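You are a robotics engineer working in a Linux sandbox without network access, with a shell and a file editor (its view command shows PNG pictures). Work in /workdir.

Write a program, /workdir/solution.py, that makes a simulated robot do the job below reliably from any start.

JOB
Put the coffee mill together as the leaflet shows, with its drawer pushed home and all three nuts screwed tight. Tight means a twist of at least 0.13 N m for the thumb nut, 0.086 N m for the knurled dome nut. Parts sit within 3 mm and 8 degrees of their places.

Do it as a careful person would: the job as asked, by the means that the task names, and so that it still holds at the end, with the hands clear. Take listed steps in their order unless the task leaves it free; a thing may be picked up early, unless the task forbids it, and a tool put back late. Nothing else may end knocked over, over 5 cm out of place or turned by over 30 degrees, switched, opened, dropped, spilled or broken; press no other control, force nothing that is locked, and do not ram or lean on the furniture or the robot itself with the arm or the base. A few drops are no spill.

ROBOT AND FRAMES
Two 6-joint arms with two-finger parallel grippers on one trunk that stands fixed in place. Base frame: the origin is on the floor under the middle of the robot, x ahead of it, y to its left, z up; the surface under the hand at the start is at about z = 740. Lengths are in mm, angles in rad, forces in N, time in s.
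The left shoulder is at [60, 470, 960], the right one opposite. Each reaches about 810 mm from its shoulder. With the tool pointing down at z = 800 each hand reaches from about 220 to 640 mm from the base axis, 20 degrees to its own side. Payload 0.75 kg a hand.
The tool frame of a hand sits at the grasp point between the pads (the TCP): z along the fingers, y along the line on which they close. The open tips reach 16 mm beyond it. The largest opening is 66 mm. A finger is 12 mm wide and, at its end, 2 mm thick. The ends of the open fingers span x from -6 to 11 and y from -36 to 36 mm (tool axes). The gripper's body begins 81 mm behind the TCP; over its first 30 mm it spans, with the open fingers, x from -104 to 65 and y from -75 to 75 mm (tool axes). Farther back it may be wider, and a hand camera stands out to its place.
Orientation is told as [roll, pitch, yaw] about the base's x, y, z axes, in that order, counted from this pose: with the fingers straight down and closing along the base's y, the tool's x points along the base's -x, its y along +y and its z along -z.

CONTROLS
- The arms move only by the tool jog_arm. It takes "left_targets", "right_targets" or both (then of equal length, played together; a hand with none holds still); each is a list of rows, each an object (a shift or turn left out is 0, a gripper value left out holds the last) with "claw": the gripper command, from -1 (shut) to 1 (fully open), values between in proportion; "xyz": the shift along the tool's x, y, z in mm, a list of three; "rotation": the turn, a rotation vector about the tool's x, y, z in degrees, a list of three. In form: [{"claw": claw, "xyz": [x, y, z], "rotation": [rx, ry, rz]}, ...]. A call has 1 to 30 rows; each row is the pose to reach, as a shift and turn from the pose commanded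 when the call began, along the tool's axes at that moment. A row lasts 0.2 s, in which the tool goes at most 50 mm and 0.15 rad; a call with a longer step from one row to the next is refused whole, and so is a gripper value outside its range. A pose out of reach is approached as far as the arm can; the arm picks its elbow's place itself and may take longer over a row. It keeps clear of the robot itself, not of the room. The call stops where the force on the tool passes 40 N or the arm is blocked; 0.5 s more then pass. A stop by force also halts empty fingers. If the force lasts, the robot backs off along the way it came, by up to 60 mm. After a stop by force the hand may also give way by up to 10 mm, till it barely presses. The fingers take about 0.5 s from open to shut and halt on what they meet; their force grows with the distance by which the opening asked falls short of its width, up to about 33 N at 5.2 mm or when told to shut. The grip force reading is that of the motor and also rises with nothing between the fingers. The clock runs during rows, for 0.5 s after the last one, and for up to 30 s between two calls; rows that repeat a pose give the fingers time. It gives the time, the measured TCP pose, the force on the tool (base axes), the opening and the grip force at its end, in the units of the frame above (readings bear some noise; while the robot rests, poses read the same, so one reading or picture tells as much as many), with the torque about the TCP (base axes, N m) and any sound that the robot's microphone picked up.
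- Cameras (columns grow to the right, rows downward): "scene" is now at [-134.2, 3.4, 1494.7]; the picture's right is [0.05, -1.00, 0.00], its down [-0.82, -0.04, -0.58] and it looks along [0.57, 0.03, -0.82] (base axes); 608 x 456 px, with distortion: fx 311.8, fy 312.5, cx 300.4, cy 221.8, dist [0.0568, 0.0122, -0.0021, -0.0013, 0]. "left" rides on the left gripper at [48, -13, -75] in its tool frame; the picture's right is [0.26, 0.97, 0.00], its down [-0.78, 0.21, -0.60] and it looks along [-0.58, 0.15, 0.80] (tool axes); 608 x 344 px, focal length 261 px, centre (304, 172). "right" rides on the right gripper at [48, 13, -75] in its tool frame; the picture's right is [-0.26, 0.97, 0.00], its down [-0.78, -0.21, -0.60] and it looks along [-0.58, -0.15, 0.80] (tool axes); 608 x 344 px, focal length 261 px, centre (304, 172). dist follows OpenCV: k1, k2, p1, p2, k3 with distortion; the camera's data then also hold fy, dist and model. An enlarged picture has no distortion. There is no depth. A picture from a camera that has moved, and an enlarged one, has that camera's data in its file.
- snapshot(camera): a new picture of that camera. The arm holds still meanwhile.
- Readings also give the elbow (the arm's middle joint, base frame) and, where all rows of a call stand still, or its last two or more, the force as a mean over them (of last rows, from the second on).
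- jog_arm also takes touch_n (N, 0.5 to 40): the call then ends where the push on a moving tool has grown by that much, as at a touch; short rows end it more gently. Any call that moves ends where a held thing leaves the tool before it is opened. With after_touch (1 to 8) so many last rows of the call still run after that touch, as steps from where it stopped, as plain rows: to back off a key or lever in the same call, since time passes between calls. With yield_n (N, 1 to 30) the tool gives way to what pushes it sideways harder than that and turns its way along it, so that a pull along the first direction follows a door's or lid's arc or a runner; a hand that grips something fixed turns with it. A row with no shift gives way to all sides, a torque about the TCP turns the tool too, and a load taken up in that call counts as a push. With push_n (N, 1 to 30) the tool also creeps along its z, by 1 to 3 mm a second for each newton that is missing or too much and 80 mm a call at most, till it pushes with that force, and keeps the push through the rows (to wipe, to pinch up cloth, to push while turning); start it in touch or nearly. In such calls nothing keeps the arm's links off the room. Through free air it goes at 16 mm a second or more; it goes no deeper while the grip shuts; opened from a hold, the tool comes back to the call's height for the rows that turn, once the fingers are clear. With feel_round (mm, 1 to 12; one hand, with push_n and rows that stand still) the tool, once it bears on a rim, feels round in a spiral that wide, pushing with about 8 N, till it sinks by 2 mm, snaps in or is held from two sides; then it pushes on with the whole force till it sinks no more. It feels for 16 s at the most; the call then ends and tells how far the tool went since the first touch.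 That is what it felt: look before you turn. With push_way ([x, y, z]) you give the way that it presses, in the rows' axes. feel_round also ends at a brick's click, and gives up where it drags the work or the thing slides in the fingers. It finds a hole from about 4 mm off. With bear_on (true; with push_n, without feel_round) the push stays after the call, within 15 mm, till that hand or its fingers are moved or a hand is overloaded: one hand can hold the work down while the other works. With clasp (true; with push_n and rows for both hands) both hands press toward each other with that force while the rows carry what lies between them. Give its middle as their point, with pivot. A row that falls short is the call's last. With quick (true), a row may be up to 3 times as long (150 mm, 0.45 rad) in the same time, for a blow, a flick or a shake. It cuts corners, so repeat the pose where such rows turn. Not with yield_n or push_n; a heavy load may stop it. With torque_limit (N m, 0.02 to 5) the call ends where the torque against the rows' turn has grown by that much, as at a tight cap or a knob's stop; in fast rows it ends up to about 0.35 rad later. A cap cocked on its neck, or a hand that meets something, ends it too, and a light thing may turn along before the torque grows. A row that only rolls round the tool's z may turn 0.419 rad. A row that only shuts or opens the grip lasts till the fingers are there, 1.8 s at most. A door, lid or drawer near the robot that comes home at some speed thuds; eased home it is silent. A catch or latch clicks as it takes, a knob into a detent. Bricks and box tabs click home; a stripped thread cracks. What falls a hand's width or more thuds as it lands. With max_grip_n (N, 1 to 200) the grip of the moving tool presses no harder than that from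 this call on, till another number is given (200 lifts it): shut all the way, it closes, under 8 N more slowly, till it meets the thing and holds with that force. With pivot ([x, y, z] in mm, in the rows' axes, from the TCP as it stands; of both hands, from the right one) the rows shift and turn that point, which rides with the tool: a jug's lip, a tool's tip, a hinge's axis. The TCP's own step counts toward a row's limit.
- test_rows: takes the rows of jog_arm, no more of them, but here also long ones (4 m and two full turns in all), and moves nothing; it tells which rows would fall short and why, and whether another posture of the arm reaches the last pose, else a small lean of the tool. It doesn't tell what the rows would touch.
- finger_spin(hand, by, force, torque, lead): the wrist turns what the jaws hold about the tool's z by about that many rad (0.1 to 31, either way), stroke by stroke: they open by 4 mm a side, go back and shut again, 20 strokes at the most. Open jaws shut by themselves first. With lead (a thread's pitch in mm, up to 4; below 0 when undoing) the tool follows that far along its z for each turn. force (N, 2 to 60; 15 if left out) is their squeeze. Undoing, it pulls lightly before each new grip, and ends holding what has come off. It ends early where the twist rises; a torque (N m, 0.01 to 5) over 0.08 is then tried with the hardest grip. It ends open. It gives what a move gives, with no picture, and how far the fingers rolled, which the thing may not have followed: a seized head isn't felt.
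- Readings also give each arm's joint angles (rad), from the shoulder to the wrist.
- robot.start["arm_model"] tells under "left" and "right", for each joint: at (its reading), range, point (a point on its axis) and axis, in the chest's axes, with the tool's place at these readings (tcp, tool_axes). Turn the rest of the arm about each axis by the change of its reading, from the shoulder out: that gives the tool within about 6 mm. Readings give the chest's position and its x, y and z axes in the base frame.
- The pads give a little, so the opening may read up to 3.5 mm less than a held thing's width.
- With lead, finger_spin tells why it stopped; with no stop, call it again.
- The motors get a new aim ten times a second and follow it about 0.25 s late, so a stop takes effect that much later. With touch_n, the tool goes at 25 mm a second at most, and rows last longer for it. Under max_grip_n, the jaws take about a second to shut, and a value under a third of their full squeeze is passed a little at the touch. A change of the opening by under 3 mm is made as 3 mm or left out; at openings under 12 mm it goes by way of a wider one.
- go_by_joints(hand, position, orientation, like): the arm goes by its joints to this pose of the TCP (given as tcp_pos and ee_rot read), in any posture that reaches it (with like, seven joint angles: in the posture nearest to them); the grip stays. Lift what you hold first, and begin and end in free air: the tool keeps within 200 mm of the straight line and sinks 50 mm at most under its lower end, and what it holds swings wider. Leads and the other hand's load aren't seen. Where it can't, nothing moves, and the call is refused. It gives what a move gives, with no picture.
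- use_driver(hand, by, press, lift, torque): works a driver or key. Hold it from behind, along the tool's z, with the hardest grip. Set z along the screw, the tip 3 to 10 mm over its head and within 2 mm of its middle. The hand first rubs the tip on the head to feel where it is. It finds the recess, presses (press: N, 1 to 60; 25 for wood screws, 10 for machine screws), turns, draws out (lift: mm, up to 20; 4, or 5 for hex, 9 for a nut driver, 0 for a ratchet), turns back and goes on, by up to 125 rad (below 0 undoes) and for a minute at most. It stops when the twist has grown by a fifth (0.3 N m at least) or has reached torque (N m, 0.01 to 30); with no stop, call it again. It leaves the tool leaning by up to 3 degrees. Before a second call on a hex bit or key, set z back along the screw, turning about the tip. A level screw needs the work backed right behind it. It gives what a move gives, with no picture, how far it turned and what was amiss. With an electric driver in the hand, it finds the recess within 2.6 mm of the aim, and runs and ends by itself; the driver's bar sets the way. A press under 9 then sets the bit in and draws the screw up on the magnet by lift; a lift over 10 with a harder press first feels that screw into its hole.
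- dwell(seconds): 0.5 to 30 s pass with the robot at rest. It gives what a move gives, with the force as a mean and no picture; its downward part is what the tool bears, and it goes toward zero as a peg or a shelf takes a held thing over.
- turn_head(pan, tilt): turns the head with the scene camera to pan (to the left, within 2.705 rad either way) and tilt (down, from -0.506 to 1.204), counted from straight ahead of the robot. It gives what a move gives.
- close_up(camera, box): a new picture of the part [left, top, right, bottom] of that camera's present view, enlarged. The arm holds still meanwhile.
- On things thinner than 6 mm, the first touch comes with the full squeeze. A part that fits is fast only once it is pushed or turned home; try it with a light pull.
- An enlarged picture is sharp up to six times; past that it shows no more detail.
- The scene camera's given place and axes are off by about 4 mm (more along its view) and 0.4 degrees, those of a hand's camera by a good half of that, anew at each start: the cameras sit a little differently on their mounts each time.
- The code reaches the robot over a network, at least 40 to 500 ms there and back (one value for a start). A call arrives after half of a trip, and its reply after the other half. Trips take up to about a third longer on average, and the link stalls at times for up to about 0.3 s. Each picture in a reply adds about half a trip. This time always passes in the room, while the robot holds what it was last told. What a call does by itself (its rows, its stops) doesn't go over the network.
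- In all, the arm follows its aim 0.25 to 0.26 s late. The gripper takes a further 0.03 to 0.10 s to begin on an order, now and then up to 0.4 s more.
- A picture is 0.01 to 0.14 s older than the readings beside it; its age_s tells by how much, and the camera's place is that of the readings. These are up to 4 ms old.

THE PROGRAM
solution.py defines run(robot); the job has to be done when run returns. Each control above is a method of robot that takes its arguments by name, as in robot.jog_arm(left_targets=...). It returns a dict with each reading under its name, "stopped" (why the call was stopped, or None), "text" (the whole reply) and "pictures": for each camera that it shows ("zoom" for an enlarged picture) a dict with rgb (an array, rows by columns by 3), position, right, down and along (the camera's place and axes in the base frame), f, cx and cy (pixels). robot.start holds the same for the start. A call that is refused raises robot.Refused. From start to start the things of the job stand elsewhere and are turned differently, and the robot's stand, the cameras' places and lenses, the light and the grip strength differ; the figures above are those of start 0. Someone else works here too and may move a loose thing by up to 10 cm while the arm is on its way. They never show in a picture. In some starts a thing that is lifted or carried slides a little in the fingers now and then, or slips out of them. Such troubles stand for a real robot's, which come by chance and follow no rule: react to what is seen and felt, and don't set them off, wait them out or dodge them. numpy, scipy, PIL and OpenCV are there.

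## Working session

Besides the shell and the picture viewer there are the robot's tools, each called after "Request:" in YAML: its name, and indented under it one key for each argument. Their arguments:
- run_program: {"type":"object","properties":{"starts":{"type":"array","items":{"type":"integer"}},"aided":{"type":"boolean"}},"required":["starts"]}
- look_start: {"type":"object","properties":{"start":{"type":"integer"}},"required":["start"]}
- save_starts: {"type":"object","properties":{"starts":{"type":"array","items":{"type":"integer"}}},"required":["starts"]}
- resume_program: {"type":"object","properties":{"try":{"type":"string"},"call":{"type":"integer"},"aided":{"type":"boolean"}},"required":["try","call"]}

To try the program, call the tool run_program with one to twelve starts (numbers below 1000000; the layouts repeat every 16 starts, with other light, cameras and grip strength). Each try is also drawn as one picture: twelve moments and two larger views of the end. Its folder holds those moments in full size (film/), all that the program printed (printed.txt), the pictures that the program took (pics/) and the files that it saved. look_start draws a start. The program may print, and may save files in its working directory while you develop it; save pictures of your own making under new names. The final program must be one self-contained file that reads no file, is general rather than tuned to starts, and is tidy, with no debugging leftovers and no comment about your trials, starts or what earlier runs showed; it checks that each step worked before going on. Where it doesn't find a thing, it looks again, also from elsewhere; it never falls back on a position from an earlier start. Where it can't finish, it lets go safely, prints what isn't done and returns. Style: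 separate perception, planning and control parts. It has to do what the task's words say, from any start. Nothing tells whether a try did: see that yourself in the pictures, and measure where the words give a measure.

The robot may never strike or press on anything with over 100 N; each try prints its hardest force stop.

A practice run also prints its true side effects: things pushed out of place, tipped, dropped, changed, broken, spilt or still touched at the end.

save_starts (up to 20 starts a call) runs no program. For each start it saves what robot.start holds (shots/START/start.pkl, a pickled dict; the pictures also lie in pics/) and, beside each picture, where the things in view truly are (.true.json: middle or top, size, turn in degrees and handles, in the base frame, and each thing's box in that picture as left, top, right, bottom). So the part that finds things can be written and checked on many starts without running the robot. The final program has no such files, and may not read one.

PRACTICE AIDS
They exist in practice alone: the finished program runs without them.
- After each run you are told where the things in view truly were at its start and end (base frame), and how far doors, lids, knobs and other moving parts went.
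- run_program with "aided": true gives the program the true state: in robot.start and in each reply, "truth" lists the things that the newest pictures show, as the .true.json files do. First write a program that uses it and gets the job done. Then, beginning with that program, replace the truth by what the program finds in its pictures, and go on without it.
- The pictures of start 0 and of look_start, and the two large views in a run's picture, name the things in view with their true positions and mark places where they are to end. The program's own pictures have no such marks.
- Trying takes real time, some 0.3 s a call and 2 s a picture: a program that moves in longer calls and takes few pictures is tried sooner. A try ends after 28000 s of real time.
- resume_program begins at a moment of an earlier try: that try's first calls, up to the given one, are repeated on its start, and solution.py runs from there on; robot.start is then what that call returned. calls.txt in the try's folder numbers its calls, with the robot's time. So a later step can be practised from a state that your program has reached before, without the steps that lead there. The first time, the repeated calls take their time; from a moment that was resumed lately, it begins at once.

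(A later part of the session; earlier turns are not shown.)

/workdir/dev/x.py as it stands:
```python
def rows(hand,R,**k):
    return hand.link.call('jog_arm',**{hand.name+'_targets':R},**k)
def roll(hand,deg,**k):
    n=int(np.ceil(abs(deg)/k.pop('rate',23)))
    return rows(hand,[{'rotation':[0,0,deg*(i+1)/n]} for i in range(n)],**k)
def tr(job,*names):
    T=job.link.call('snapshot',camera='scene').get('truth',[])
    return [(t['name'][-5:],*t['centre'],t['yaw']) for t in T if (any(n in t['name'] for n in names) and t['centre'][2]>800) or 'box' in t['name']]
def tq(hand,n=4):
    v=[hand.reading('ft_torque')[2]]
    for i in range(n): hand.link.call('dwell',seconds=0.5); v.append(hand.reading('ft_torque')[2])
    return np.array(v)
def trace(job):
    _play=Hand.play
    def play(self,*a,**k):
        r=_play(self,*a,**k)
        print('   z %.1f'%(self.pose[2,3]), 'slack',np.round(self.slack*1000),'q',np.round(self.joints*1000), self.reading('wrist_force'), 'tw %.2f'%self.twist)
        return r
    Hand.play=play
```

```bash
cd /workdir && ls && wc -l src/*.py && cat dev/drops.py && cat build.py && cat dev/full.py
```

```text
build.py
dev
mont.py
pics
runs
shots
solution.py
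src
src_035
src_037
start0
   207 src/a_geometry.py
   112 src/b_shapes.py
   241 src/c_fit.py
    52 src/d_cameras.py
   322 src/d_survey.py
    53 src/e_kin.py
   391 src/f_plan.py
   249 src/g_hand.py
   415 src/h_job.py
   181 src/i_steps.py
    50 src/j_run.py
  2273 total
exec(open('/workdir/dev/lib.py').read()); exec(open('/workdir/dev/x.py').read()); quiet()
CHANCE={'drawer':0.25,'ring':0.4,'spindle':0.8,'hopper':0.35,'thumb nut':0.5,'crank':0.4,'dome nut':0.7}
_pick=pick; SEEN=set(); RNG=[None]
def pick(job,hand,thing,grip):
    start=thing.pose; _pick(job,hand,thing,grip)
    rng=RNG[0]; name=thing.kind.name; key=(name,len(job.bench.fitted))
    if key in SEEN: return
    SEEN.add(key)
    if rng.random()>CHANCE[name]: return
    box=job.bench.box.pose[:3,3]; here=hand.carried; way=(box-here[:3,3])*[1,1,0]
    left=rng.uniform(95+thing.kind.mesh.radius*0.6,max(length(way),200))
    mode=rng.choice(['plain','behind','tilt']) if 'nut' in name else 'plain'
    goal=shift(way-unit(way)*left)@here
    if mode=='behind': goal=shift(np.r_[box[0]+rng.uniform(92,120),box[1]+rng.uniform(-50,40),here[2,3]]-here[:3,3])@here
    goal=raised(goal,rng.uniform(0,70) if mode=='plain' else 110 if mode=='behind' else 25)
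    tool=hand.tool_for(goal)
    if mode=='tilt': tool=tool@turn(Y,rng.uniform(35,50)*np.sign(-tool[2,0]+0.5),hand.load.pose[:3,3])
    print('DROP',name,mode,np.round(goal[:3,3]),'strain',strain(hand.arm,tool))
    if strain(hand.arm,tool)<np.inf: hand.travel_to(tool,job.bench.room())
    hand.grip(hand.opening+8); hand.grip(0.0)
    hand.line(raised(hand.pose,5))
def run(robot):
    RNG[0]=np.random.default_rng(int(abs(robot.start['left_tcp_pos'][0]*1000+robot.start['right_tcp_pos'][1]*77+robot.start['pictures']['scene']['rgb'].sum())))
    job=Job(robot)
    undone=work(job,[t for t in TASKS if not t[0].startswith(('tighten','turn the','see that'))])
    print("Not done: "+", ".join(undone) if undone else "The coffee mill is laid together")
"""python3 build.py [OUT]: joins src/*.py into one file without the #dev lines."""
import glob, sys
text = "\n".join(open(f).read() for f in sorted(glob.glob("/workdir/src/*.py")))
text = "".join(line for line in text.splitlines(True) if not line.rstrip().endswith("#dev"))
compile(text, "solution", "exec")
open(sys.argv[1] if len(sys.argv) > 1 else "/workdir/solution.py", "w").write(text)
exec(open('/workdir/dev/lib.py').read()); exec(open('/workdir/dev/x.py').read()); quiet()
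```

```bash
cd /workdir && cat src/h_job.py
```

```text
# =============================================================================
# Control: both hands at the bench.
# =============================================================================

BOX_DOUBT = doubt([8.0, 8.0, 0.3], [0.05, 0.05, 3.0])


class Job:
    """The hands with what is known of the bench, and the sightings that tie them together."""

    def __init__(self, robot):
        self.link = Link(robot)
        self.hands = {name: Hand(self.link, name) for name in ("left", "right")}
        self.arms = {name: hand.arm for name, hand in self.hands.items()}
        self.bench, self.wary = Bench(self.link), False

    def holder(self, name):
        """The hand that holds a part of a kind, if one does."""
        return next((hand for hand in self.hands.values() if hand.load and hand.load.kind.name == name), None)

    def park(self, hand):
        goal = shift(300.0, 470.0 * np.sign(hand.arm.shoulder[1]), 1080.0) @ TOOL_DOWN
        if length(gap(hand.pose, goal)[:3]) > 30:
            hand.travel_to(goal, self.bench.room(), opening=None if hand.load else FULL_OPENING)

    def make_way(self, hand):
        for other in self.hands.values():
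            if other is not hand:
                self.park(other)

    def park_both(self):
        self.make_way(None)

    def look_round(self):
        self.park_both()
        self.bench.photograph()
        self.bench.survey([hand.load for hand in self.hands.values() if hand.load])

    def sight_box(self, hand, reach, spread=BOX_DOUBT, view=None, screens=(), without=None):
        """Measures where the box is, and with that how the hand stands."""
        box = self.bench.box
        view = view or hand.look()
        shape = [(BOX, HERE), *(part.body for part in self.bench.fitted if part is not without)]
        fit = hand.locate(view, shape, level(box.pose), spread, reach, screens)
        if fit.score < 0.35:
            raise Trouble("the box is not where it was")
        box.pose = fit.pose
        return view

    def sight_part(self, hand, thing, reach, spread):
        view = hand.look(apply(thing.pose, thing.kind.mesh.corners), reach + 4.0)
        fit = hand.locate(view, thing.kind.shape, thing.pose, spread, reach, self.bench.bodies(thing), thing.kind.least)
        if fit.score < thing.kind.least:
            raise Trouble(f"the {thing.kind.name} is not where it was")
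        thing.pose = thing.kind.unrolled(fit.pose)

    def look_at(self, spot, screens=()):
        """Brings a hand's camera over a spot, and gives that hand."""
        name, pose = plan_viewpoint(self.arms, spot, 210.0, self.bench.room(), screens)
        self.make_way(self.hands[name])
        self.hands[name].travel_to(pose, self.bench.room(), opening=FULL_OPENING)
        return self.hands[name]

    def search(self, kind):
        """Looks for a loose part with the hands' cameras, from one place after another, and tells whether it was found."""
        bench, guess = self.bench, self.bench.nearest(kind.name)
        bench.loose = [thing for thing in bench.loose if thing is not guess]
        for spot in plan_search(bench, guess):
            hand = self.look_at(spot, bench.bodies())
            fit = bench.scan(hand.look(spot + rectangle(SCAN, SCAN, 0.0)), kind, spot)
            print("  SCAN", hand.name, np.round(spot), round(fit.score, 2), np.round(apply(fit.pose, kind.mesh.middle)), round(tilt_of(fit.pose)))  #dev
            if fit.score > 0.2:
                view = hand.look(apply(fit.pose, kind.mesh.corners), 15.0)
                fit = fit_stances(view, kind, fit.pose, bench.bodies())
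                print("  CLOSE", round(fit.score, 2), fit.count, np.round(apply(fit.pose, kind.mesh.middle)), round(tilt_of(fit.pose)))  #dev
                if fit.score > kind.least + 0.05:
                    bench.loose.append(Thing(kind, fit.pose))
                    if spot[2] < BOARD_Z:
                        bench.set_down(bench.loose[-1], view.eye)
                    return True
        return False

    def sight_work(self, hand, reach=4.0, margin=None):
        """Measures, in one picture, how the part sits in the hand and where the box is."""
        view = hand.look() if margin is None else hand.look(apply(hand.carried, hand.load.kind.mesh.corners), margin)
        hand.locate_load(view, self.bench.bodies() if reach < 10 else ())
        self.sight_box(hand, reach, view=view, screens=[(hand.load.kind.mesh, hand.carried)])

    def sight_crank(self):
        """Finds with the head's camera which way the crank points, in degrees from the box's x."""
        bench, crank = self.bench, self.bench.part("crank")
        view = bench.camera.close_up(bench.head, apply(bench.box.pose, [*circle(95.0, CRANK_Z + 36), *circle(100.0, 0.0)]))
        rest = [(BOX, HERE), *(part.body for part in bench.fitted if part is not crank)]
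        box = fit_near([view], rest, bench.box.pose, doubt([3, 3, 3], 0.3), 8.0).pose
        guesses = [box @ upright(0.0, 0.0, CRANK_Z, yaw_of(crank.pose) + angle) for angle in range(-40, 41, 4)]
        fit = fit_best(view, crank.kind.shape, guesses, doubt(1.0, [1.0, 1.0, 3.0]), 2.5, [(mesh, box @ pose) for mesh, pose in rest])
        if fit.score < 0.25:
            raise Trouble("the crank is not in sight")
        crank.pose = upright(0.0, 0.0, CRANK_Z, yaw_of(inverse(box) @ fit.pose))
        print("  crank at %.1f (base %.1f) %.2f" % (yaw_of(crank.pose), yaw_of(fit.pose), fit.score))  #dev
        return yaw_of(crank.pose)

    def sight_fitted(self, hand, part, spread, margin=None, backwards=()):
        """Fits a part where it should sit in the mill, else at some shifts from there, and gives its pose in the box's frame."""
        bench, mesh = self.bench, part.kind.mesh
        view = hand.look() if margin is None else hand.look(apply(bench.box.pose @ part.pose, mesh.corners), margin)
        self.sight_box(hand, 6.0, view=view, screens=[(mesh, bench.box.pose @ part.pose)], without=part)
        box = bench.box.pose
        others = [(BOX, box), *((other.kind.mesh, box @ other.pose) for other in bench.fitted if other is not part)]
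        fit = fit_near([view], part.kind.shape, box @ part.pose, spread, 5.0, others, (0.0,))
        if fit.score < 0.45 and len(backwards):
            other = fit_best(view, part.kind.shape, [box @ shift(back) @ part.pose for back in backwards], spread, 4.0, others)
            fit = other if other.score > fit.score + 0.08 else fit
        fit.pose = inverse(box) @ fit.pose
        return fit


def pick(job, hand, thing, grip):
    """Takes a loose part and lifts it clear."""
    bench, kind = job.bench, thing.kind
    job.make_way(hand)
    hand.travel_to(backed(thing.pose @ grip.pose, STAND_OFF), bench.room(), opening=FULL_OPENING)
    job.sight_part(hand, thing, 20.0, thing.stance.doubt([5, 5, 2], 4.0, 6.0))
    hand.line(backed(thing.pose @ grip.pose, 24.0))
    job.sight_part(hand, thing, 4.0, thing.stance.doubt(1.5, 2.0, 3.0))
    tool = thing.pose @ grip.pose
    hand.line(backed(tool, 12.0), 6.0, opening=grip.opening)
    hand.line(tool, 5.0)
    hand.settle(tool, 0.7)
    held = inverse(hand.pose) @ thing.pose
    opening = hand.grip(0.0)
    print("  opening", opening, g6(tool, hand.pose), hand.reading("grip_force"))  #dev
    if not grip.holds(opening):
        hand.release(grip.opening)
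        raise Trouble(f"the {kind.name} is not between the fingers")
    hand.load, hand.hold = Thing(kind, shift(0.0, -apply(held, grip.point)[1], 0.0) @ held), grip
    bench.loose.remove(thing)
    hand.line(raised(hand.pose, max(25.0, 10.0 + bench.room().depth_of(thing.body))), 6.0)
    hand.locate_load(hand.look(apply(hand.carried, kind.mesh.corners), 12.0))
    print("  held", g6(inverse(grip.pose), hand.load.pose), hand.opening)  #dev


def put_down(job, hand, rests, onward=0.0):
    """Puts what a hand holds on the table, in the best of some poses."""
    bench, kind = job.bench, hand.load.kind
    cost, number = plan_place(hand.arm, hand.load.pose, rests, bench.room(), hand.opening + 14.0, onward)
    print("PUT", kind.name, np.round(rests[number][:3, 3]), round(yaw_of(rests[number])), round(tilt_of(rests[number])), cost)  #dev
    if cost == np.inf:
        raise Trouble(f"there is no room to put the {kind.name} down")
    job.make_way(hand)
    hand.travel_to(hand.tool_for(raised(rests[number], 25.0)), bench.room())
    hand.locate_load(hand.look(apply(hand.carried, kind.mesh.corners), 12.0))
    hand.line(hand.tool_for(raised(rests[number], 6.0)), 6.0)
    hand.line(hand.tool_for(raised(rests[number], -4.0)), 2.0)
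    print("  put", g6(rests[number], hand.carried), hand.reading("wrist_force"))  #dev
    bench.loose.append(Thing(kind, shift(gap(rests[number], hand.carried)[:3] * [1, 1, 0]) @ rests[number]))
    hand.release(hand.opening + 14.0)


def take(job, name, goals):
    """The hand that holds a part of a kind, and the number of the goal that it can bring it to.
    Where no grip suits both ends of the way, the part is put down in between and taken anew."""
    bench, arms, kind = job.bench, job.arms, KINDS[name]
    if not job.holder(name) and (job.wary or not bench.nearest(name)) and not job.search(kind):
        raise Trouble(f"no {name} is in sight")
    for bearable in (14.0, 20.0, 30.0, 60.0):
        hand = job.holder(name)
        if hand is None:
            thing = bench.nearest(name)
            room = bench.room(thing)
            choice = plan_pick(arms, thing, GRIPS[name], goals, room)
            if choice[0] > bearable:
                rests, onward = plan_rests(arms, kind, goals, room)
                detour = plan_pick(arms, thing, GRIPS[name] + SPARE_GRIPS.get(name, []), rests, room, onward)
                choice = min(choice, detour, key=lambda one: one[0])
            if choice[1] is None:
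                raise Trouble(f"no hand can take the {name}")
            hand = job.hands[choice[1]]
            print("PICK", name, hand.name, round(tilt_of(thing.pose @ choice[2].pose @ TOOL_DOWN)), round(choice[0], 1))  #dev
            pick(job, hand, thing, choice[2])
        cost, number = plan_place(hand.arm, hand.load.pose, goals, bench.room(), hand.opening)
        if cost < bearable and hand.hold in GRIPS[name]:
            return hand, number
        put_down(job, hand, *plan_rests(arms, kind, goals, bench.room()))
    raise Trouble(f"the {name} cannot be brought to its place")


DITHERS = [ORIGIN, ORIGIN, *circle(1.2, 0, 3), *circle(2.2, 0, 5)]
HEX_DITHERS = (0, 20, -20, 10, -10, 30, 0, 20, -20, 30)
DRAWER_DITHERS = ((0.0, 0.0), (0.0, 0.0), (0.0, 1.5), (1.2, 0.5), (-1.2, 0.5), (0.0, -1.2))
BLOCKED_N = 6.5


class Insertion:
    """A part in a hand on its way into its place."""

    def __init__(self, job, hand, step, place):
        self.job, self.hand, self.step, self.place = job, hand, step, place

    def aim(self, distance, off=HERE):
        """The tool's pose that holds the part so far short of its place."""
        return self.hand.tool_for(self.job.bench.box.pose @ self.step.short_of(self.place @ off, distance))

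    def standing(self, off=HERE):
        """How far the part is beside its way, and how far short of its place."""
        return self.step.miss(self.place @ off, inverse(self.job.bench.box.pose) @ self.hand.carried)

    def come(self, off=HERE):
        """Brings the part before its way in. The hopper would hide the box there, so that is first sighted from aside."""
        job, hand, start = self.job, self.hand, self.aim(self.step.above, off)
        job.make_way(hand)
        if self.step.name == "hopper":
            across = unit(start[:3, 1] * [1, 1, 0]) * 80.0
            aside = min(shift(across) @ start, shift(-across) @ start, key=lambda pose: strain(hand.arm, pose))
            hand.travel_to(aside, job.bench.room())
            job.sight_work(hand, 15.0)
            hand.line(self.aim(self.step.above, off))
            job.sight_work(hand, 6.0)
        else:
            hand.travel_to(start, job.bench.room())
            job.sight_work(hand, 15.0)

    def feed(self, distance, off=HERE):
        """Moves the part a little, and tells how it then stands."""
        hand = self.hand
        hand.nudge(self.aim(distance, off), apply(hand.load.pose, self.step.point), self.job.bench.box.pose[:3, :3] @ self.step.way)
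        print("  feed %.1f" % distance, np.round(self.standing(off), 1), hand.reading("wrist_force"))  #dev
        return self.standing(off)

    def line_up(self, gate, off):
        """Brings the part straight before a gate."""
        if not gate + 4.0 < self.standing()[1] < gate + 14.0:
            self.hand.line(self.aim(gate + 10.0, off), 6.0)
        self.feed(min(self.standing()[1], gate + 8.0), off)
        self.job.sight_work(self.hand, margin=22.0)
        beside, short = self.standing(off)
        for _ in range(8):
            if beside < 0.8 and short < gate + 4.0:
                break
            beside, short = self.feed(max(short - 2.5, gate + 2.5) if short > gate + 2.5 else max(short, gate + 0.7), off)

    def enter(self, gate):
        """Passes a gate. Where the part bears on the rim, it is lifted and tried a little aside."""
        on_hex = self.step.name == "crank" and gate == self.step.gates[-1]
        for dither, angle in zip(DITHERS, HEX_DITHERS):
            off = turn(Z, angle) if on_hex else shift(dither)
            self.line_up(gate, off)
            (beside, short), pushes, rim = self.standing(off), 0, -np.inf
            for _ in range(9):
                beside, short = self.feed(short if pushes or (beside > 1.4 and short > gate - 1) else short - 2.5, off)
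                if short < gate - 2.5:
                    self.place = self.place @ off if on_hex else self.place
                    return
                if self.hand.reading("wrist_force")[2] > BLOCKED_N:
                    pushes, rim = pushes + 1, short
                elif short < rim - 1.2:
                    pushes, rim = 0, -np.inf
                if pushes == 2 or (pushes and beside < 0.6):
                    break
            print("  BLOCKED", self.step.name, gate)  #dev
        raise Trouble(f"the {self.step.name} does not go in")

    def go_home(self):
        """Passes the gates and lowers the part until it bears."""
        for _ in range(3):
            for gate in self.step.gates:
                if self.standing()[1] > gate - 2.5:
                    self.enter(gate)
            self.hand.line(self.aim(-1.0), 4.0)
            for _ in range(3):
                if self.standing()[1] < 1.5 or self.hand.reading("wrist_force")[2] > BLOCKED_N:
                    break
                self.feed(-1.0)
            self.job.sight_work(self.hand, margin=22.0)
            print("  seen", np.round(self.standing(), 1), self.hand.reading("wrist_force"))  #dev
            if self.standing()[1] < 2.8:
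                return
        raise Trouble(f"the {self.step.name} does not go home")

    def slide_in(self):
        """Brings the drawer into its opening and half way home. Where it meets the wall, it is tried a little aside."""
        for aside, up in DRAWER_DITHERS:
            for distance, height in ((105.0, 5.0), (100.0, 4.0), (96.5, 2.5), (93.5, 1.0), (91.5, 0.3), (88.5, 0.3), (84.5, 0.3)):
                self.feed(distance, shift(aside, 0.0, height + up))
                if distance == 100.0:
                    self.job.sight_work(self.hand)
            self.hand.line(self.aim(79.0, shift(Z * 0.5)), 3.0)
            self.job.sight_work(self.hand, 9.0)
            if self.standing()[1] < 84.0:
                self.hand.line(self.aim(48.0, shift(Z)), 5.0)
                self.job.sight_work(self.hand, 9.0)
                return
            print("  BLOCKED drawer", self.standing())  #dev
            self.hand.line(self.aim(102.0, shift(Z * 2.0)), 5.0)
        raise Trouble("the drawer does not go in")

    def carry_out(self, action):
        """Does an action with the part, and takes the hand clear if that goes wrong."""
        try:
            action()
        except Trouble:
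            if self.hand.load:
                self.hand.line(self.aim(self.step.above), 6.0)
            else:
                self.hand.release(self.hand.hold.width + 14.0)
            raise

    def let_go(self):
        """Leaves the part in its place, and gives it as it sits in the box's frame."""
        hand, kind = self.hand, self.hand.load.kind
        twist = yaw_of(inverse(self.job.bench.box.pose @ self.place) @ hand.carried)
        hand.release(hand.opening + 14.0)
        place = self.place @ turn(Z, twist if kind.name in ("spindle", "crank") else 0.0)
        return Thing(kind, place @ CRANK_DROOP if kind.name == "crank" else place)


class Screwing:
    """A hand that turns a nut down its thread, stroke by stroke."""

    def __init__(self, job, nut, thread):
        self.job, self.nut, self.thread = job, nut, thread
        self.seat = np.r_[nut.pose[:2, 3], thread.seat]
        name, self.stance = plan_strokes({name: job.arms[name] for name in thread.hands}, job.bench.box.pose, self.seat, thread)
        self.hand, self.width, self.idle = job.hands[name], GRIPS[nut.kind.name][0].width, []

    def tool(self, angle):
        return self.job.bench.box.pose @ self.stance @ turn(Z, angle, PIVOT)

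    def come(self):
        """Brings the open fingers round the nut."""
        job, hand = self.job, self.hand
        hand.travel_to(backed(self.tool(0.0), 50.0), job.bench.room(), opening=FULL_OPENING)
        job.sight_box(hand, 15.0)
        hand.line(backed(self.tool(0.0), 20.0))
        job.sight_box(hand, 5.0)
        hand.line(backed(self.tool(0.0), 12.0), 6.0, opening=self.width + 16.0)
        hand.line(self.tool(0.0), 5.0)
        hand.settle(self.tool(0.0), 0.9, PIVOT)
        hand.grip(self.width + 7.0)

    def height(self):
        """Looks how far the nut stands over its seat, and sets the hand round it anew."""
        hand = self.hand
        hand.roll(self.tool(0.0), PIVOT, quick=True)
        hand.grip(self.width + 16.0)
        fit = self.job.sight_fitted(hand, self.nut, doubt([0.5, 0.5, 3.0], 0.7), 30.0)
        if fit.score < 0.25:
            raise Trouble(f"the {self.nut.kind.name} is not on its thread")
        self.nut.pose = shift(*self.seat[:2], fit.pose[2, 3])
        print("  off", g6(self.tool(0.0), hand.pose))  #dev
        hand.settle(self.tool(0.0), 1.5, PIVOT)
        hand.grip(self.width + 7.0)
        print("  height %.1f" % (fit.pose[2, 3] - self.seat[2]), np.round(self.idle[-6:], 2))  #dev
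        return fit.pose[2, 3] - self.seat[2]

    def take_hold(self, angle):
        for _ in range(3):
            self.hand.roll(self.tool(angle), PIVOT, quick=True)
            if length(self.hand.miss(self.tool(angle), PIVOT)[:3]) > 3.0:
                print("  crept", g6(self.tool(angle), self.hand.pose))  #dev
                self.hand.settle(self.tool(angle), 1.8, PIVOT, tries=3)
            if -4.0 < self.hand.grip(0.0) - self.width < 2.0:
                return
            print("  MISSED", self.hand.opening, g6(self.tool(angle), self.hand.pose))  #dev
            self.hand.grip(self.width + 7.0)
            self.height()
        raise Trouble(f"the {self.nut.kind.name} is not between the fingers")

    def stroke(self):
        """Turns the nut on by a quarter, and tells whether it went freely."""
        self.take_hold(-STROKE)
        free = self.hand.roll(self.tool(STROKE), PIVOT, torque_limit=0.1)["stopped"] is None
        self.idle += [self.hand.twist] if free else []
        self.hand.grip(self.width + 7.0)
        return free

    def tighten(self):
        """Turns the nut on in small steps up to the wanted twist, and gives the twist that it bore."""
        friction, twists, borne = np.median(self.idle or [0.1]), [], 0.0
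        self.take_hold(-26.0)
        for angle in np.arange(-20.0, 31.0, 5.0):
            self.hand.roll(self.tool(angle), PIVOT)
            twists.append(self.hand.twist - friction)
            borne = max(borne, sum(twists[-3:]) / 3)
            if borne >= self.thread.wanted or self.hand.opening < self.width - 4.0:
                break
        print("  twists", np.round(twists, 2), round(friction, 3), self.hand.opening)  #dev
        self.hand.grip(self.width + 7.0)
        return borne

    def screw_down(self):
        """Runs the nut down, and tightens it when it bears on its seat."""
        for _ in range(12):
            free = all(self.stroke() for _ in range(7))
            if self.height() < 3.0 and not free:
                twists = [self.tighten()]
                while len(twists) < 4 and 0.05 < twists[-1] < self.thread.wanted:
                    twists.append(self.tighten())
                if max(twists) >= self.thread.least + 0.04:
                    return
        raise Trouble(f"the {self.nut.kind.name} does not come tight")

    def turn_spindle(self, angle):
        """Turns the tight nut, and with it the spindle and the crank, by up to a stroke to the left."""
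        half = np.clip(angle / 2, -STROKE, STROKE)
        self.take_hold(half)
        self.hand.roll(self.tool(-half), PIVOT, rows_each=2)
        self.hand.grip(self.width + 7.0)
        return 2 * half

    def leave(self):
        self.hand.roll(self.tool(0.0), PIVOT, quick=True)
        self.hand.grip(self.width + 16.0)
        self.hand.line(backed(self.hand.pose, 50.0))
```

```bash
cd /workdir && cat src/i_steps.py src/j_run.py
```

```text
# =============================================================================
# Control: the steps of the job.
# =============================================================================


def get_bearings(job):
    """Measures the cameras' and joints' errors, and finds the parts and the front of the box."""
    bench = job.bench
    for hand in job.hands.values():
        hand.find_mount()
    job.look_round()
    surveyed, places, views = bench.box.pose, [], []
    for hand in job.hands.values():
        bench.box.pose = level(surveyed)
        hand.travel_to(plan_viewpoint({hand.name: hand.arm}, apply(bench.box.pose, Z * 50), 190.0, bench.room())[1], bench.room())
        view = job.sight_box(hand, 45.0, doubt([12.0, 12.0, 0.3], [0.05, 0.05, 0.7]))
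        places.append(bench.box.pose)
        views.append((view, bench.box.pose))
        job.park(hand)
    bench.box.pose = surveyed
    bench.aim_head(between(*places, 0.5))
    bench.box.pose = level(between(*places, 0.5))
    bench.survey()
    views.append((bench.plan, bench.box.pose))
    if sum(opening_shows(view, box) - opening_shows(view, box @ turn(Z, 180)) for view, box in views) < 0:
        bench.box.pose = bench.box.pose @ turn(Z, 180)


def empty_hands(job):
    for hand in job.hands.values():
        if hand.load:
            put_down(job, hand, list_rests(hand.load.kind, job.bench.room()))


def move_box(job, within=12.0):
    """Slides the empty box to where both hands reach it, with its opening to the left."""
    bench = job.bench
    for _ in range(7):
        box = level(bench.box.pose)
        way = plan_box_way(box, Room(bench.bodies(bench.box) + bench.boards))
        miss = gap(box, way[-1])
        if length(miss[:2]) < within and abs(np.degrees(miss[5])) < within / 2:
            return
        empty_hands(job)
        name, grip, stroke = plan_box_stroke(job.arms, way, bench.room(bench.box))
        if name is None:
            raise Trouble("no hand can take the box")
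        hand = job.hands[name]
        job.make_way(hand)
        hand.travel_to(backed(box @ grip.pose, STAND_OFF), bench.room(), opening=grip.opening)
        job.sight_box(hand, 20.0)
        hand.line(backed(bench.box.pose @ grip.pose, 20.0))
        job.sight_box(hand, 6.0)
        hand.settle(backed(bench.box.pose @ grip.pose, 18.0), 1.0)
        hand.line(bench.box.pose @ grip.pose, 6.0)
        hand.settle(bench.box.pose @ grip.pose, 1.5)
        hand.grip(0.0)
        held = inverse(level(bench.box.pose)) @ hand.pose
        path = [hand.joints_for(pose @ held) for pose in stroke[1:]]
        for part in np.array_split(path, 1 + len(path) // 20):
            if hand.play(part)["stopped"]:
                break
        bench.box.pose = level(hand.pose @ inverse(held))
        hand.grip(grip.opening)
        hand.line(backed(hand.pose, 45.0))
        job.sight_box(hand, 15.0)
    raise Trouble("the box does not come to its place")


def fit_drawer(job, step):
    """Slides the drawer half way in."""
    bench, place = job.bench, step.places[0]
    move_box(job, 30.0)
    hand, _ = take(job, "drawer", [bench.box.pose @ step.short_of(place, 46.0)])
    insertion = Insertion(job, hand, step, place)
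    insertion.come(shift(Z * 6.0))
    insertion.carry_out(insertion.slide_in)
    print("  drawer", g6(place, inverse(bench.box.pose) @ hand.carried), hand.reading("wrist_force"))  #dev
    bench.fitted.append(Thing(KINDS["drawer"], step.short_of(place, insertion.standing()[1])))
    hand.release(FULL_OPENING)


def push_drawer(job, step):
    """Pushes the drawer with a fingertip on either side of its knob, until it is seen to be home."""
    bench, hand, place = job.bench, job.hands["left"], step.places[0]
    drawer = bench.part("drawer")

    def before(pose, distance, height=0.0):
        return raised(bench.box.pose @ step.short_of(pose, distance) @ DRAWER_PUSH.pose, height)

    job.make_way(hand)
    hand.travel_to(before(drawer.pose, 45.0, 15.0), bench.room(), opening=FULL_OPENING)
    job.sight_box(hand, 15.0, without=drawer, screens=[(DRAWER, bench.box.pose @ drawer.pose)])
    for enough, beyond in ((1.0, 3.5), (1.5, 5.5), (2.0, 7.5), (2.5, None)):
        fit = job.sight_fitted(hand, drawer, doubt([0.5, 3, 0.5], 0.5), backwards=np.outer(np.arange(-60.0, 60.0, 4.0), Y))
        print("  CHECK drawer", g6(place, fit.pose), round(fit.score, 2))  #dev
        if fit.score < 0.3:
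            raise Trouble("the drawer is not in sight")
        short = step.miss(place, fit.pose)[1]
        drawer.pose = place if short < enough else step.short_of(place, short)
        if short < enough:
            return
        if beyond:
            hand.line(before(drawer.pose, 20.0), opening=DRAWER_PUSH.opening)
            hand.settle(before(drawer.pose, 16.0), 1.5)
            hand.line(before(place, 8.0), 6.0)
            hand.line(before(place, -beyond), 2.0)
            hand.line(before(place, 45.0, 15.0), opening=FULL_OPENING)
            drawer.pose = place
    raise Trouble("the drawer does not go home")


def fit_part(job, step):
    """Lowers a part into its place. One that is then seen to hang at a gate is taken out again."""
    bench, gates = job.bench, [] if step.thread else step.gates
    for _ in range(3):
        places = plan_places(step, bench)
        hand, number = take(job, step.name, [bench.box.pose @ place for place in places])
        insertion = Insertion(job, hand, step, places[number])
        insertion.come()
        insertion.carry_out(insertion.go_home)
        part = insertion.let_go()
        fit = job.sight_fitted(hand, part, doubt([2.0, 2.0, 1.5], 2.0), backwards=np.outer(gates, Z))
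        print("  CHECK", step.name, g6(part.pose, fit.pose), round(fit.score, 2))  #dev
        if fit.score < 0.25:
            raise Trouble(f"the {step.name} is not seen in its place")
        beside, short = step.miss(part.pose, fit.pose)
        if beside < 4.0 and short < 6.5 and tilt_of(inverse(part.pose) @ fit.pose) < 8.0:
            bench.fitted.append(part)
            return
        bench.loose.append(Thing(part.kind, bench.box.pose @ fit.pose))
    raise Trouble(f"the {step.name} does not stay in its place")


def screw_thumb_nut(job, step):
    screwing = Screwing(job, job.bench.part(step.name), step.thread)
    job.make_way(screwing.hand)
    screwing.come()
    try:
        screwing.screw_down()
    finally:
        screwing.leave()


def screw_dome_nut(job, step):
    """The spindle turns freely, so the left hand stands in the crank's way meanwhile."""
    bench, left = job.bench, job.hands["left"]
    left.travel_to(raised(backed(plan_block(bench.box.pose), 80.0), 30.0), bench.room(), opening=FULL_OPENING)
    job.sight_box(left, 30.0)
    left.line(backed(plan_block(bench.box.pose), 50.0))
    job.sight_box(left, 8.0)
    left.grip(0.0)
    left.line(plan_block(bench.box.pose), 8.0)
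    left.settle(plan_block(bench.box.pose), 2.5)
    screwing = Screwing(job, bench.part(step.name), step.thread)
    try:
        screwing.come()
        bench.part("crank").pose = upright(0.0, 0.0, CRANK_Z, BLOCK_HEADING + 14.0 - yaw_of(bench.box.pose))
        screwing.screw_down()
    finally:
        screwing.leave()
        left.line(backed(shift(left.pose[:3, 1] * -8.0) @ left.pose, 70.0))
        job.park(left)


def point_crank(job, step):
    """Turns the crank to the side that the leaflet shows."""
    crank, screwing = job.bench.part("crank"), Screwing(job, job.bench.part(step.name), step.thread)
    angle = -job.sight_crank()
    screwing.come()
    try:
        for _ in range(6):
            crank.pose = turn(Z, screwing.turn_spindle(angle)) @ crank.pose
            angle = -job.sight_crank()
            if abs(angle) < 2.0:
                return
    finally:
        screwing.leave()
    if abs(angle) > 6.0:
        raise Trouble("the crank does not stay where it is turned")

# =============================================================================
# The job.
# =============================================================================

TRIES = 4
TASKS = [("find the parts", get_bearings, None), ("bring the box within reach", move_box, None),
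         ("put in the drawer", fit_drawer, STEPS[0]), ("push the drawer home", push_drawer, STEPS[0]),
         ("put in the ring burr", fit_part, STEPS[1]), ("put in the spindle", fit_part, STEPS[2]),
         ("put on the hopper", fit_part, STEPS[3]),
         ("put on the first thumb nut", fit_part, STEPS[4]), ("tighten the first thumb nut", screw_thumb_nut, STEPS[4]),
         ("put on the second thumb nut", fit_part, STEPS[5]), ("tighten the second thumb nut", screw_thumb_nut, STEPS[5]),
         ("put on the crank", fit_part, STEPS[6]),
         ("put on the dome nut", fit_part, STEPS[7]), ("tighten the dome nut", screw_dome_nut, STEPS[7]),
         ("turn the crank as the leaflet shows", point_crank, STEPS[7]),
         ("see that the drawer is still home", push_drawer, STEPS[0])]


def attempt(job, name, action, step):
    """Does a task. After trouble it looks at the whole bench again and starts the task anew."""
    for number in range(TRIES):
        try:
            job.wary = number > 0
            if job.wary:
                job.look_round()
            action(job, *([step] if step else []))
            return True
        except Trouble as trouble:
            print(f"Could not {name}: {trouble}.")
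            on_trouble(job)  #dev
    return False


def work(job, tasks):
    for number, task in enumerate(tasks):
        if not attempt(job, *task):
            return [name for name, _, _ in tasks[number:]]
        on_done(job, task[0])  #dev
    return []


def run(robot):
    job = Job(robot)
    undone = work(job, TASKS)
    for action in (empty_hands, Job.park_both):
        try:
            action(job)
        except Trouble as trouble:
            print(f"Could not clear the hands: {trouble}.")
    print("Not done: " + ", ".join(undone) + "." if undone else "The coffee mill is put together.")
```

```bash
cd /workdir && cp dev/drops.py solution.py && cat dev/x.py && cat dev/lib.py
```

```text
def rows(hand,R,**k):
    return hand.link.call('jog_arm',**{hand.name+'_targets':R},**k)
def roll(hand,deg,**k):
    n=int(np.ceil(abs(deg)/k.pop('rate',23)))
    return rows(hand,[{'rotation':[0,0,deg*(i+1)/n]} for i in range(n)],**k)
def tr(job,*names):
    T=job.link.call('snapshot',camera='scene').get('truth',[])
    return [(t['name'][-5:],*t['centre'],t['yaw']) for t in T if (any(n in t['name'] for n in names) and t['centre'][2]>800) or 'box' in t['name']]
def tq(hand,n=4):
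    v=[hand.reading('ft_torque')[2]]
    for i in range(n): hand.link.call('dwell',seconds=0.5); v.append(hand.reading('ft_torque')[2])
    return np.array(v)
def trace(job):
    _play=Hand.play
    def play(self,*a,**k):
        r=_play(self,*a,**k)
        print('   z %.1f'%(self.pose[2,3]), 'slack',np.round(self.slack*1000),'q',np.round(self.joints*1000), self.reading('wrist_force'), 'tw %.2f'%self.twist)
        return r
    Hand.play=play
import json, glob, pickle, sys, time, os
from PIL import Image
for _f in sorted(glob.glob('/workdir/src/*.py')): exec(compile(open(_f).read(),_f,'exec'))
np.set_printoptions(precision=2,suppress=True,linewidth=200)
def load(path):
    path=path[:-4] if path.endswith('.png') else path
    d=json.load(open(path+'.json')); d['rgb']=np.array(Image.open(path+'.png').convert('RGB')); return View(d)
def draw(view,bodies,screens=(),scale=1,gamma=0.7,spacing=3,img=None,col=(0,255,0)):
    if img is None:
        img=(255*(view.rgb/255.)**gamma).astype(np.uint8); img=cv2.resize(img,None,fx=scale,fy=scale,interpolation=cv2.INTER_CUBIC)
    if bodies:
        o=Outline(view,bodies,screens,spacing=spacing,most=3000)
        for p in o.pixels:
            x,y=np.round((p+.5)*scale-.5).astype(int); img[y:y+(2 if scale>1.6 else 1),x:x+(2 if scale>1.6 else 1)]=col
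    return img
def sheet(imgs,out,cols=2):
    h=max(i.shape[0] for i in imgs); w=max(i.shape[1] for i in imgs)
    W=np.zeros((h*((len(imgs)+cols-1)//cols),w*cols,3),np.uint8)
    for k,i in enumerate(imgs): W[(k//cols)*h:(k//cols)*h+i.shape[0],(k%cols)*w:(k%cols)*w+i.shape[1]]=i
    Image.fromarray(W).save(out)
def g6(a,b): return gap(a,b)*np.r_[1,1,1,57.3,57.3,57.3]
def true_pose(t,mesh):
    """pose from a truth item (tilt direction unknown)"""
    T=upright(*t['centre'],t['yaw']); return T@shift(-mesh.middle)
def pack(v): return dict(rgb=v.rgb,f=v.focal,cx=v.centre[0]+.5,cy=v.centre[1]+.5,right=v.pose[:3,0],down=v.pose[:3,1],along=v.pose[:3,2],position=v.pose[:3,3])
_fit_near=fit_near; LOG={'n':0,'link':None,'on':True}
def fit_near(views,shape,expected,cov,reach,screens=(),*a,**k):
    f=_fit_near(views,shape,expected,cov,reach,screens,*a,**k)
    if LOG['on'] and sys._getframe(1).f_code.co_name!='fit_best' and sys._getframe(2).f_code.co_name!='fit_best':
        LOG['n']+=1; nm=[k.name for k in KINDS.values() if k.mesh is shape[0][0]]; nm=nm[0] if nm else 'other'
        print('  [%d] %s %.2f n%d'%(LOG['n'],nm,f.score,f.count),np.round(g6(expected,f.pose),1))
        os.makedirs('fits',exist_ok=True)
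        im=draw(views[0],[(m,expected@p) for m,p in shape],screens,col=(255,0,255),spacing=9)
        Image.fromarray(draw(views[0],[(m,f.pose@p) for m,p in shape],screens,img=im,spacing=4)).save('fits/%03d.png'%LOG['n'])
    return f
_call=Link.call
def _counted(self,name,**k):
    self.count=getattr(self,'count',0)+1
    r=_call(self,name,**k)
    if r.get('truth'): self.truth=r['truth']
    if r.get('stopped'): print('  STOP',self.count,name,r['stopped'])
    for line in r['text'].split('\n'):
        if 'sound' in line or 'heard' in line: print('  SOUND',self.count,line)
    return r
Link.call=_counted
def truth(job,*names):
    T=job.link.call('snapshot',camera='scene').get('truth',[])
    for t in T:
        if any(n in t['name'] for n in names): print('  TRUE',t['name'],t['centre'],t['yaw'],t.get('tilt'),{k:v for k,v in t.items() if k not in('name','centre','yaw','tilt','size','box','foot_top_z')})
    return T
class _P(pickle.Pickler):
    def persistent_id(s,o):
        if isinstance(o,Link): return 'link'
        for n,v in globals().items():
            if o is v and isinstance(v,(Mesh,type)): return 'g:'+n
        if isinstance(o,Kind): return 'k:'+o.name
        if isinstance(o,Mesh):
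            for n,v in BOARDS.items():
                if o is v: return 'b:'+n
def save(job,tag):
    if job.bench: views,job.bench.views,job.bench.plan=job.bench.views,[],None
    with open(tag+'.pkl','wb') as f: _P(f).dump((job.link.count,job))
    job.bench.views=views
    print('== SAVED',tag,'call',job.link.count)
def restore(robot,path):
    link=Link(robot)
    class U(pickle.Unpickler):
        def persistent_load(s,p): return link if p=='link' else {'g':globals(),'k':KINDS,'b':BOARDS}[p[0]][p[2:]]
    link.count,job=U(open(path,'rb')).load()
    return job
def on_trouble(job):
    T=job.link.call('snapshot',camera='scene').get('truth',[])
    print('  TROUBLE call',job.link.count,'; '.join('%s %s y%s t%s'%(t['name'].split()[-2 if 'nut' in t['name'] else -1],[int(v) for v in t['centre']],t['yaw'],t.get('tilt')) for t in T if 'board' not in t['name']))
    if job.bench: save(job,'trouble%d'%job.link.count)
def on_done(job,name):
    print('DONE',name,'t=%d'%job.link.readings['time_s']); save(job,'t%02d'%[t[0] for t in TASKS].index(name))
import builtins
def quiet():
    global print
    def print(*a,**k):
        s=' '.join(str(x) for x in a)
        with open('log.txt','a') as f: f.write(s+'\n')
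        if s.startswith(('Could not','Not done','The coffee')): builtins.print(s)
```

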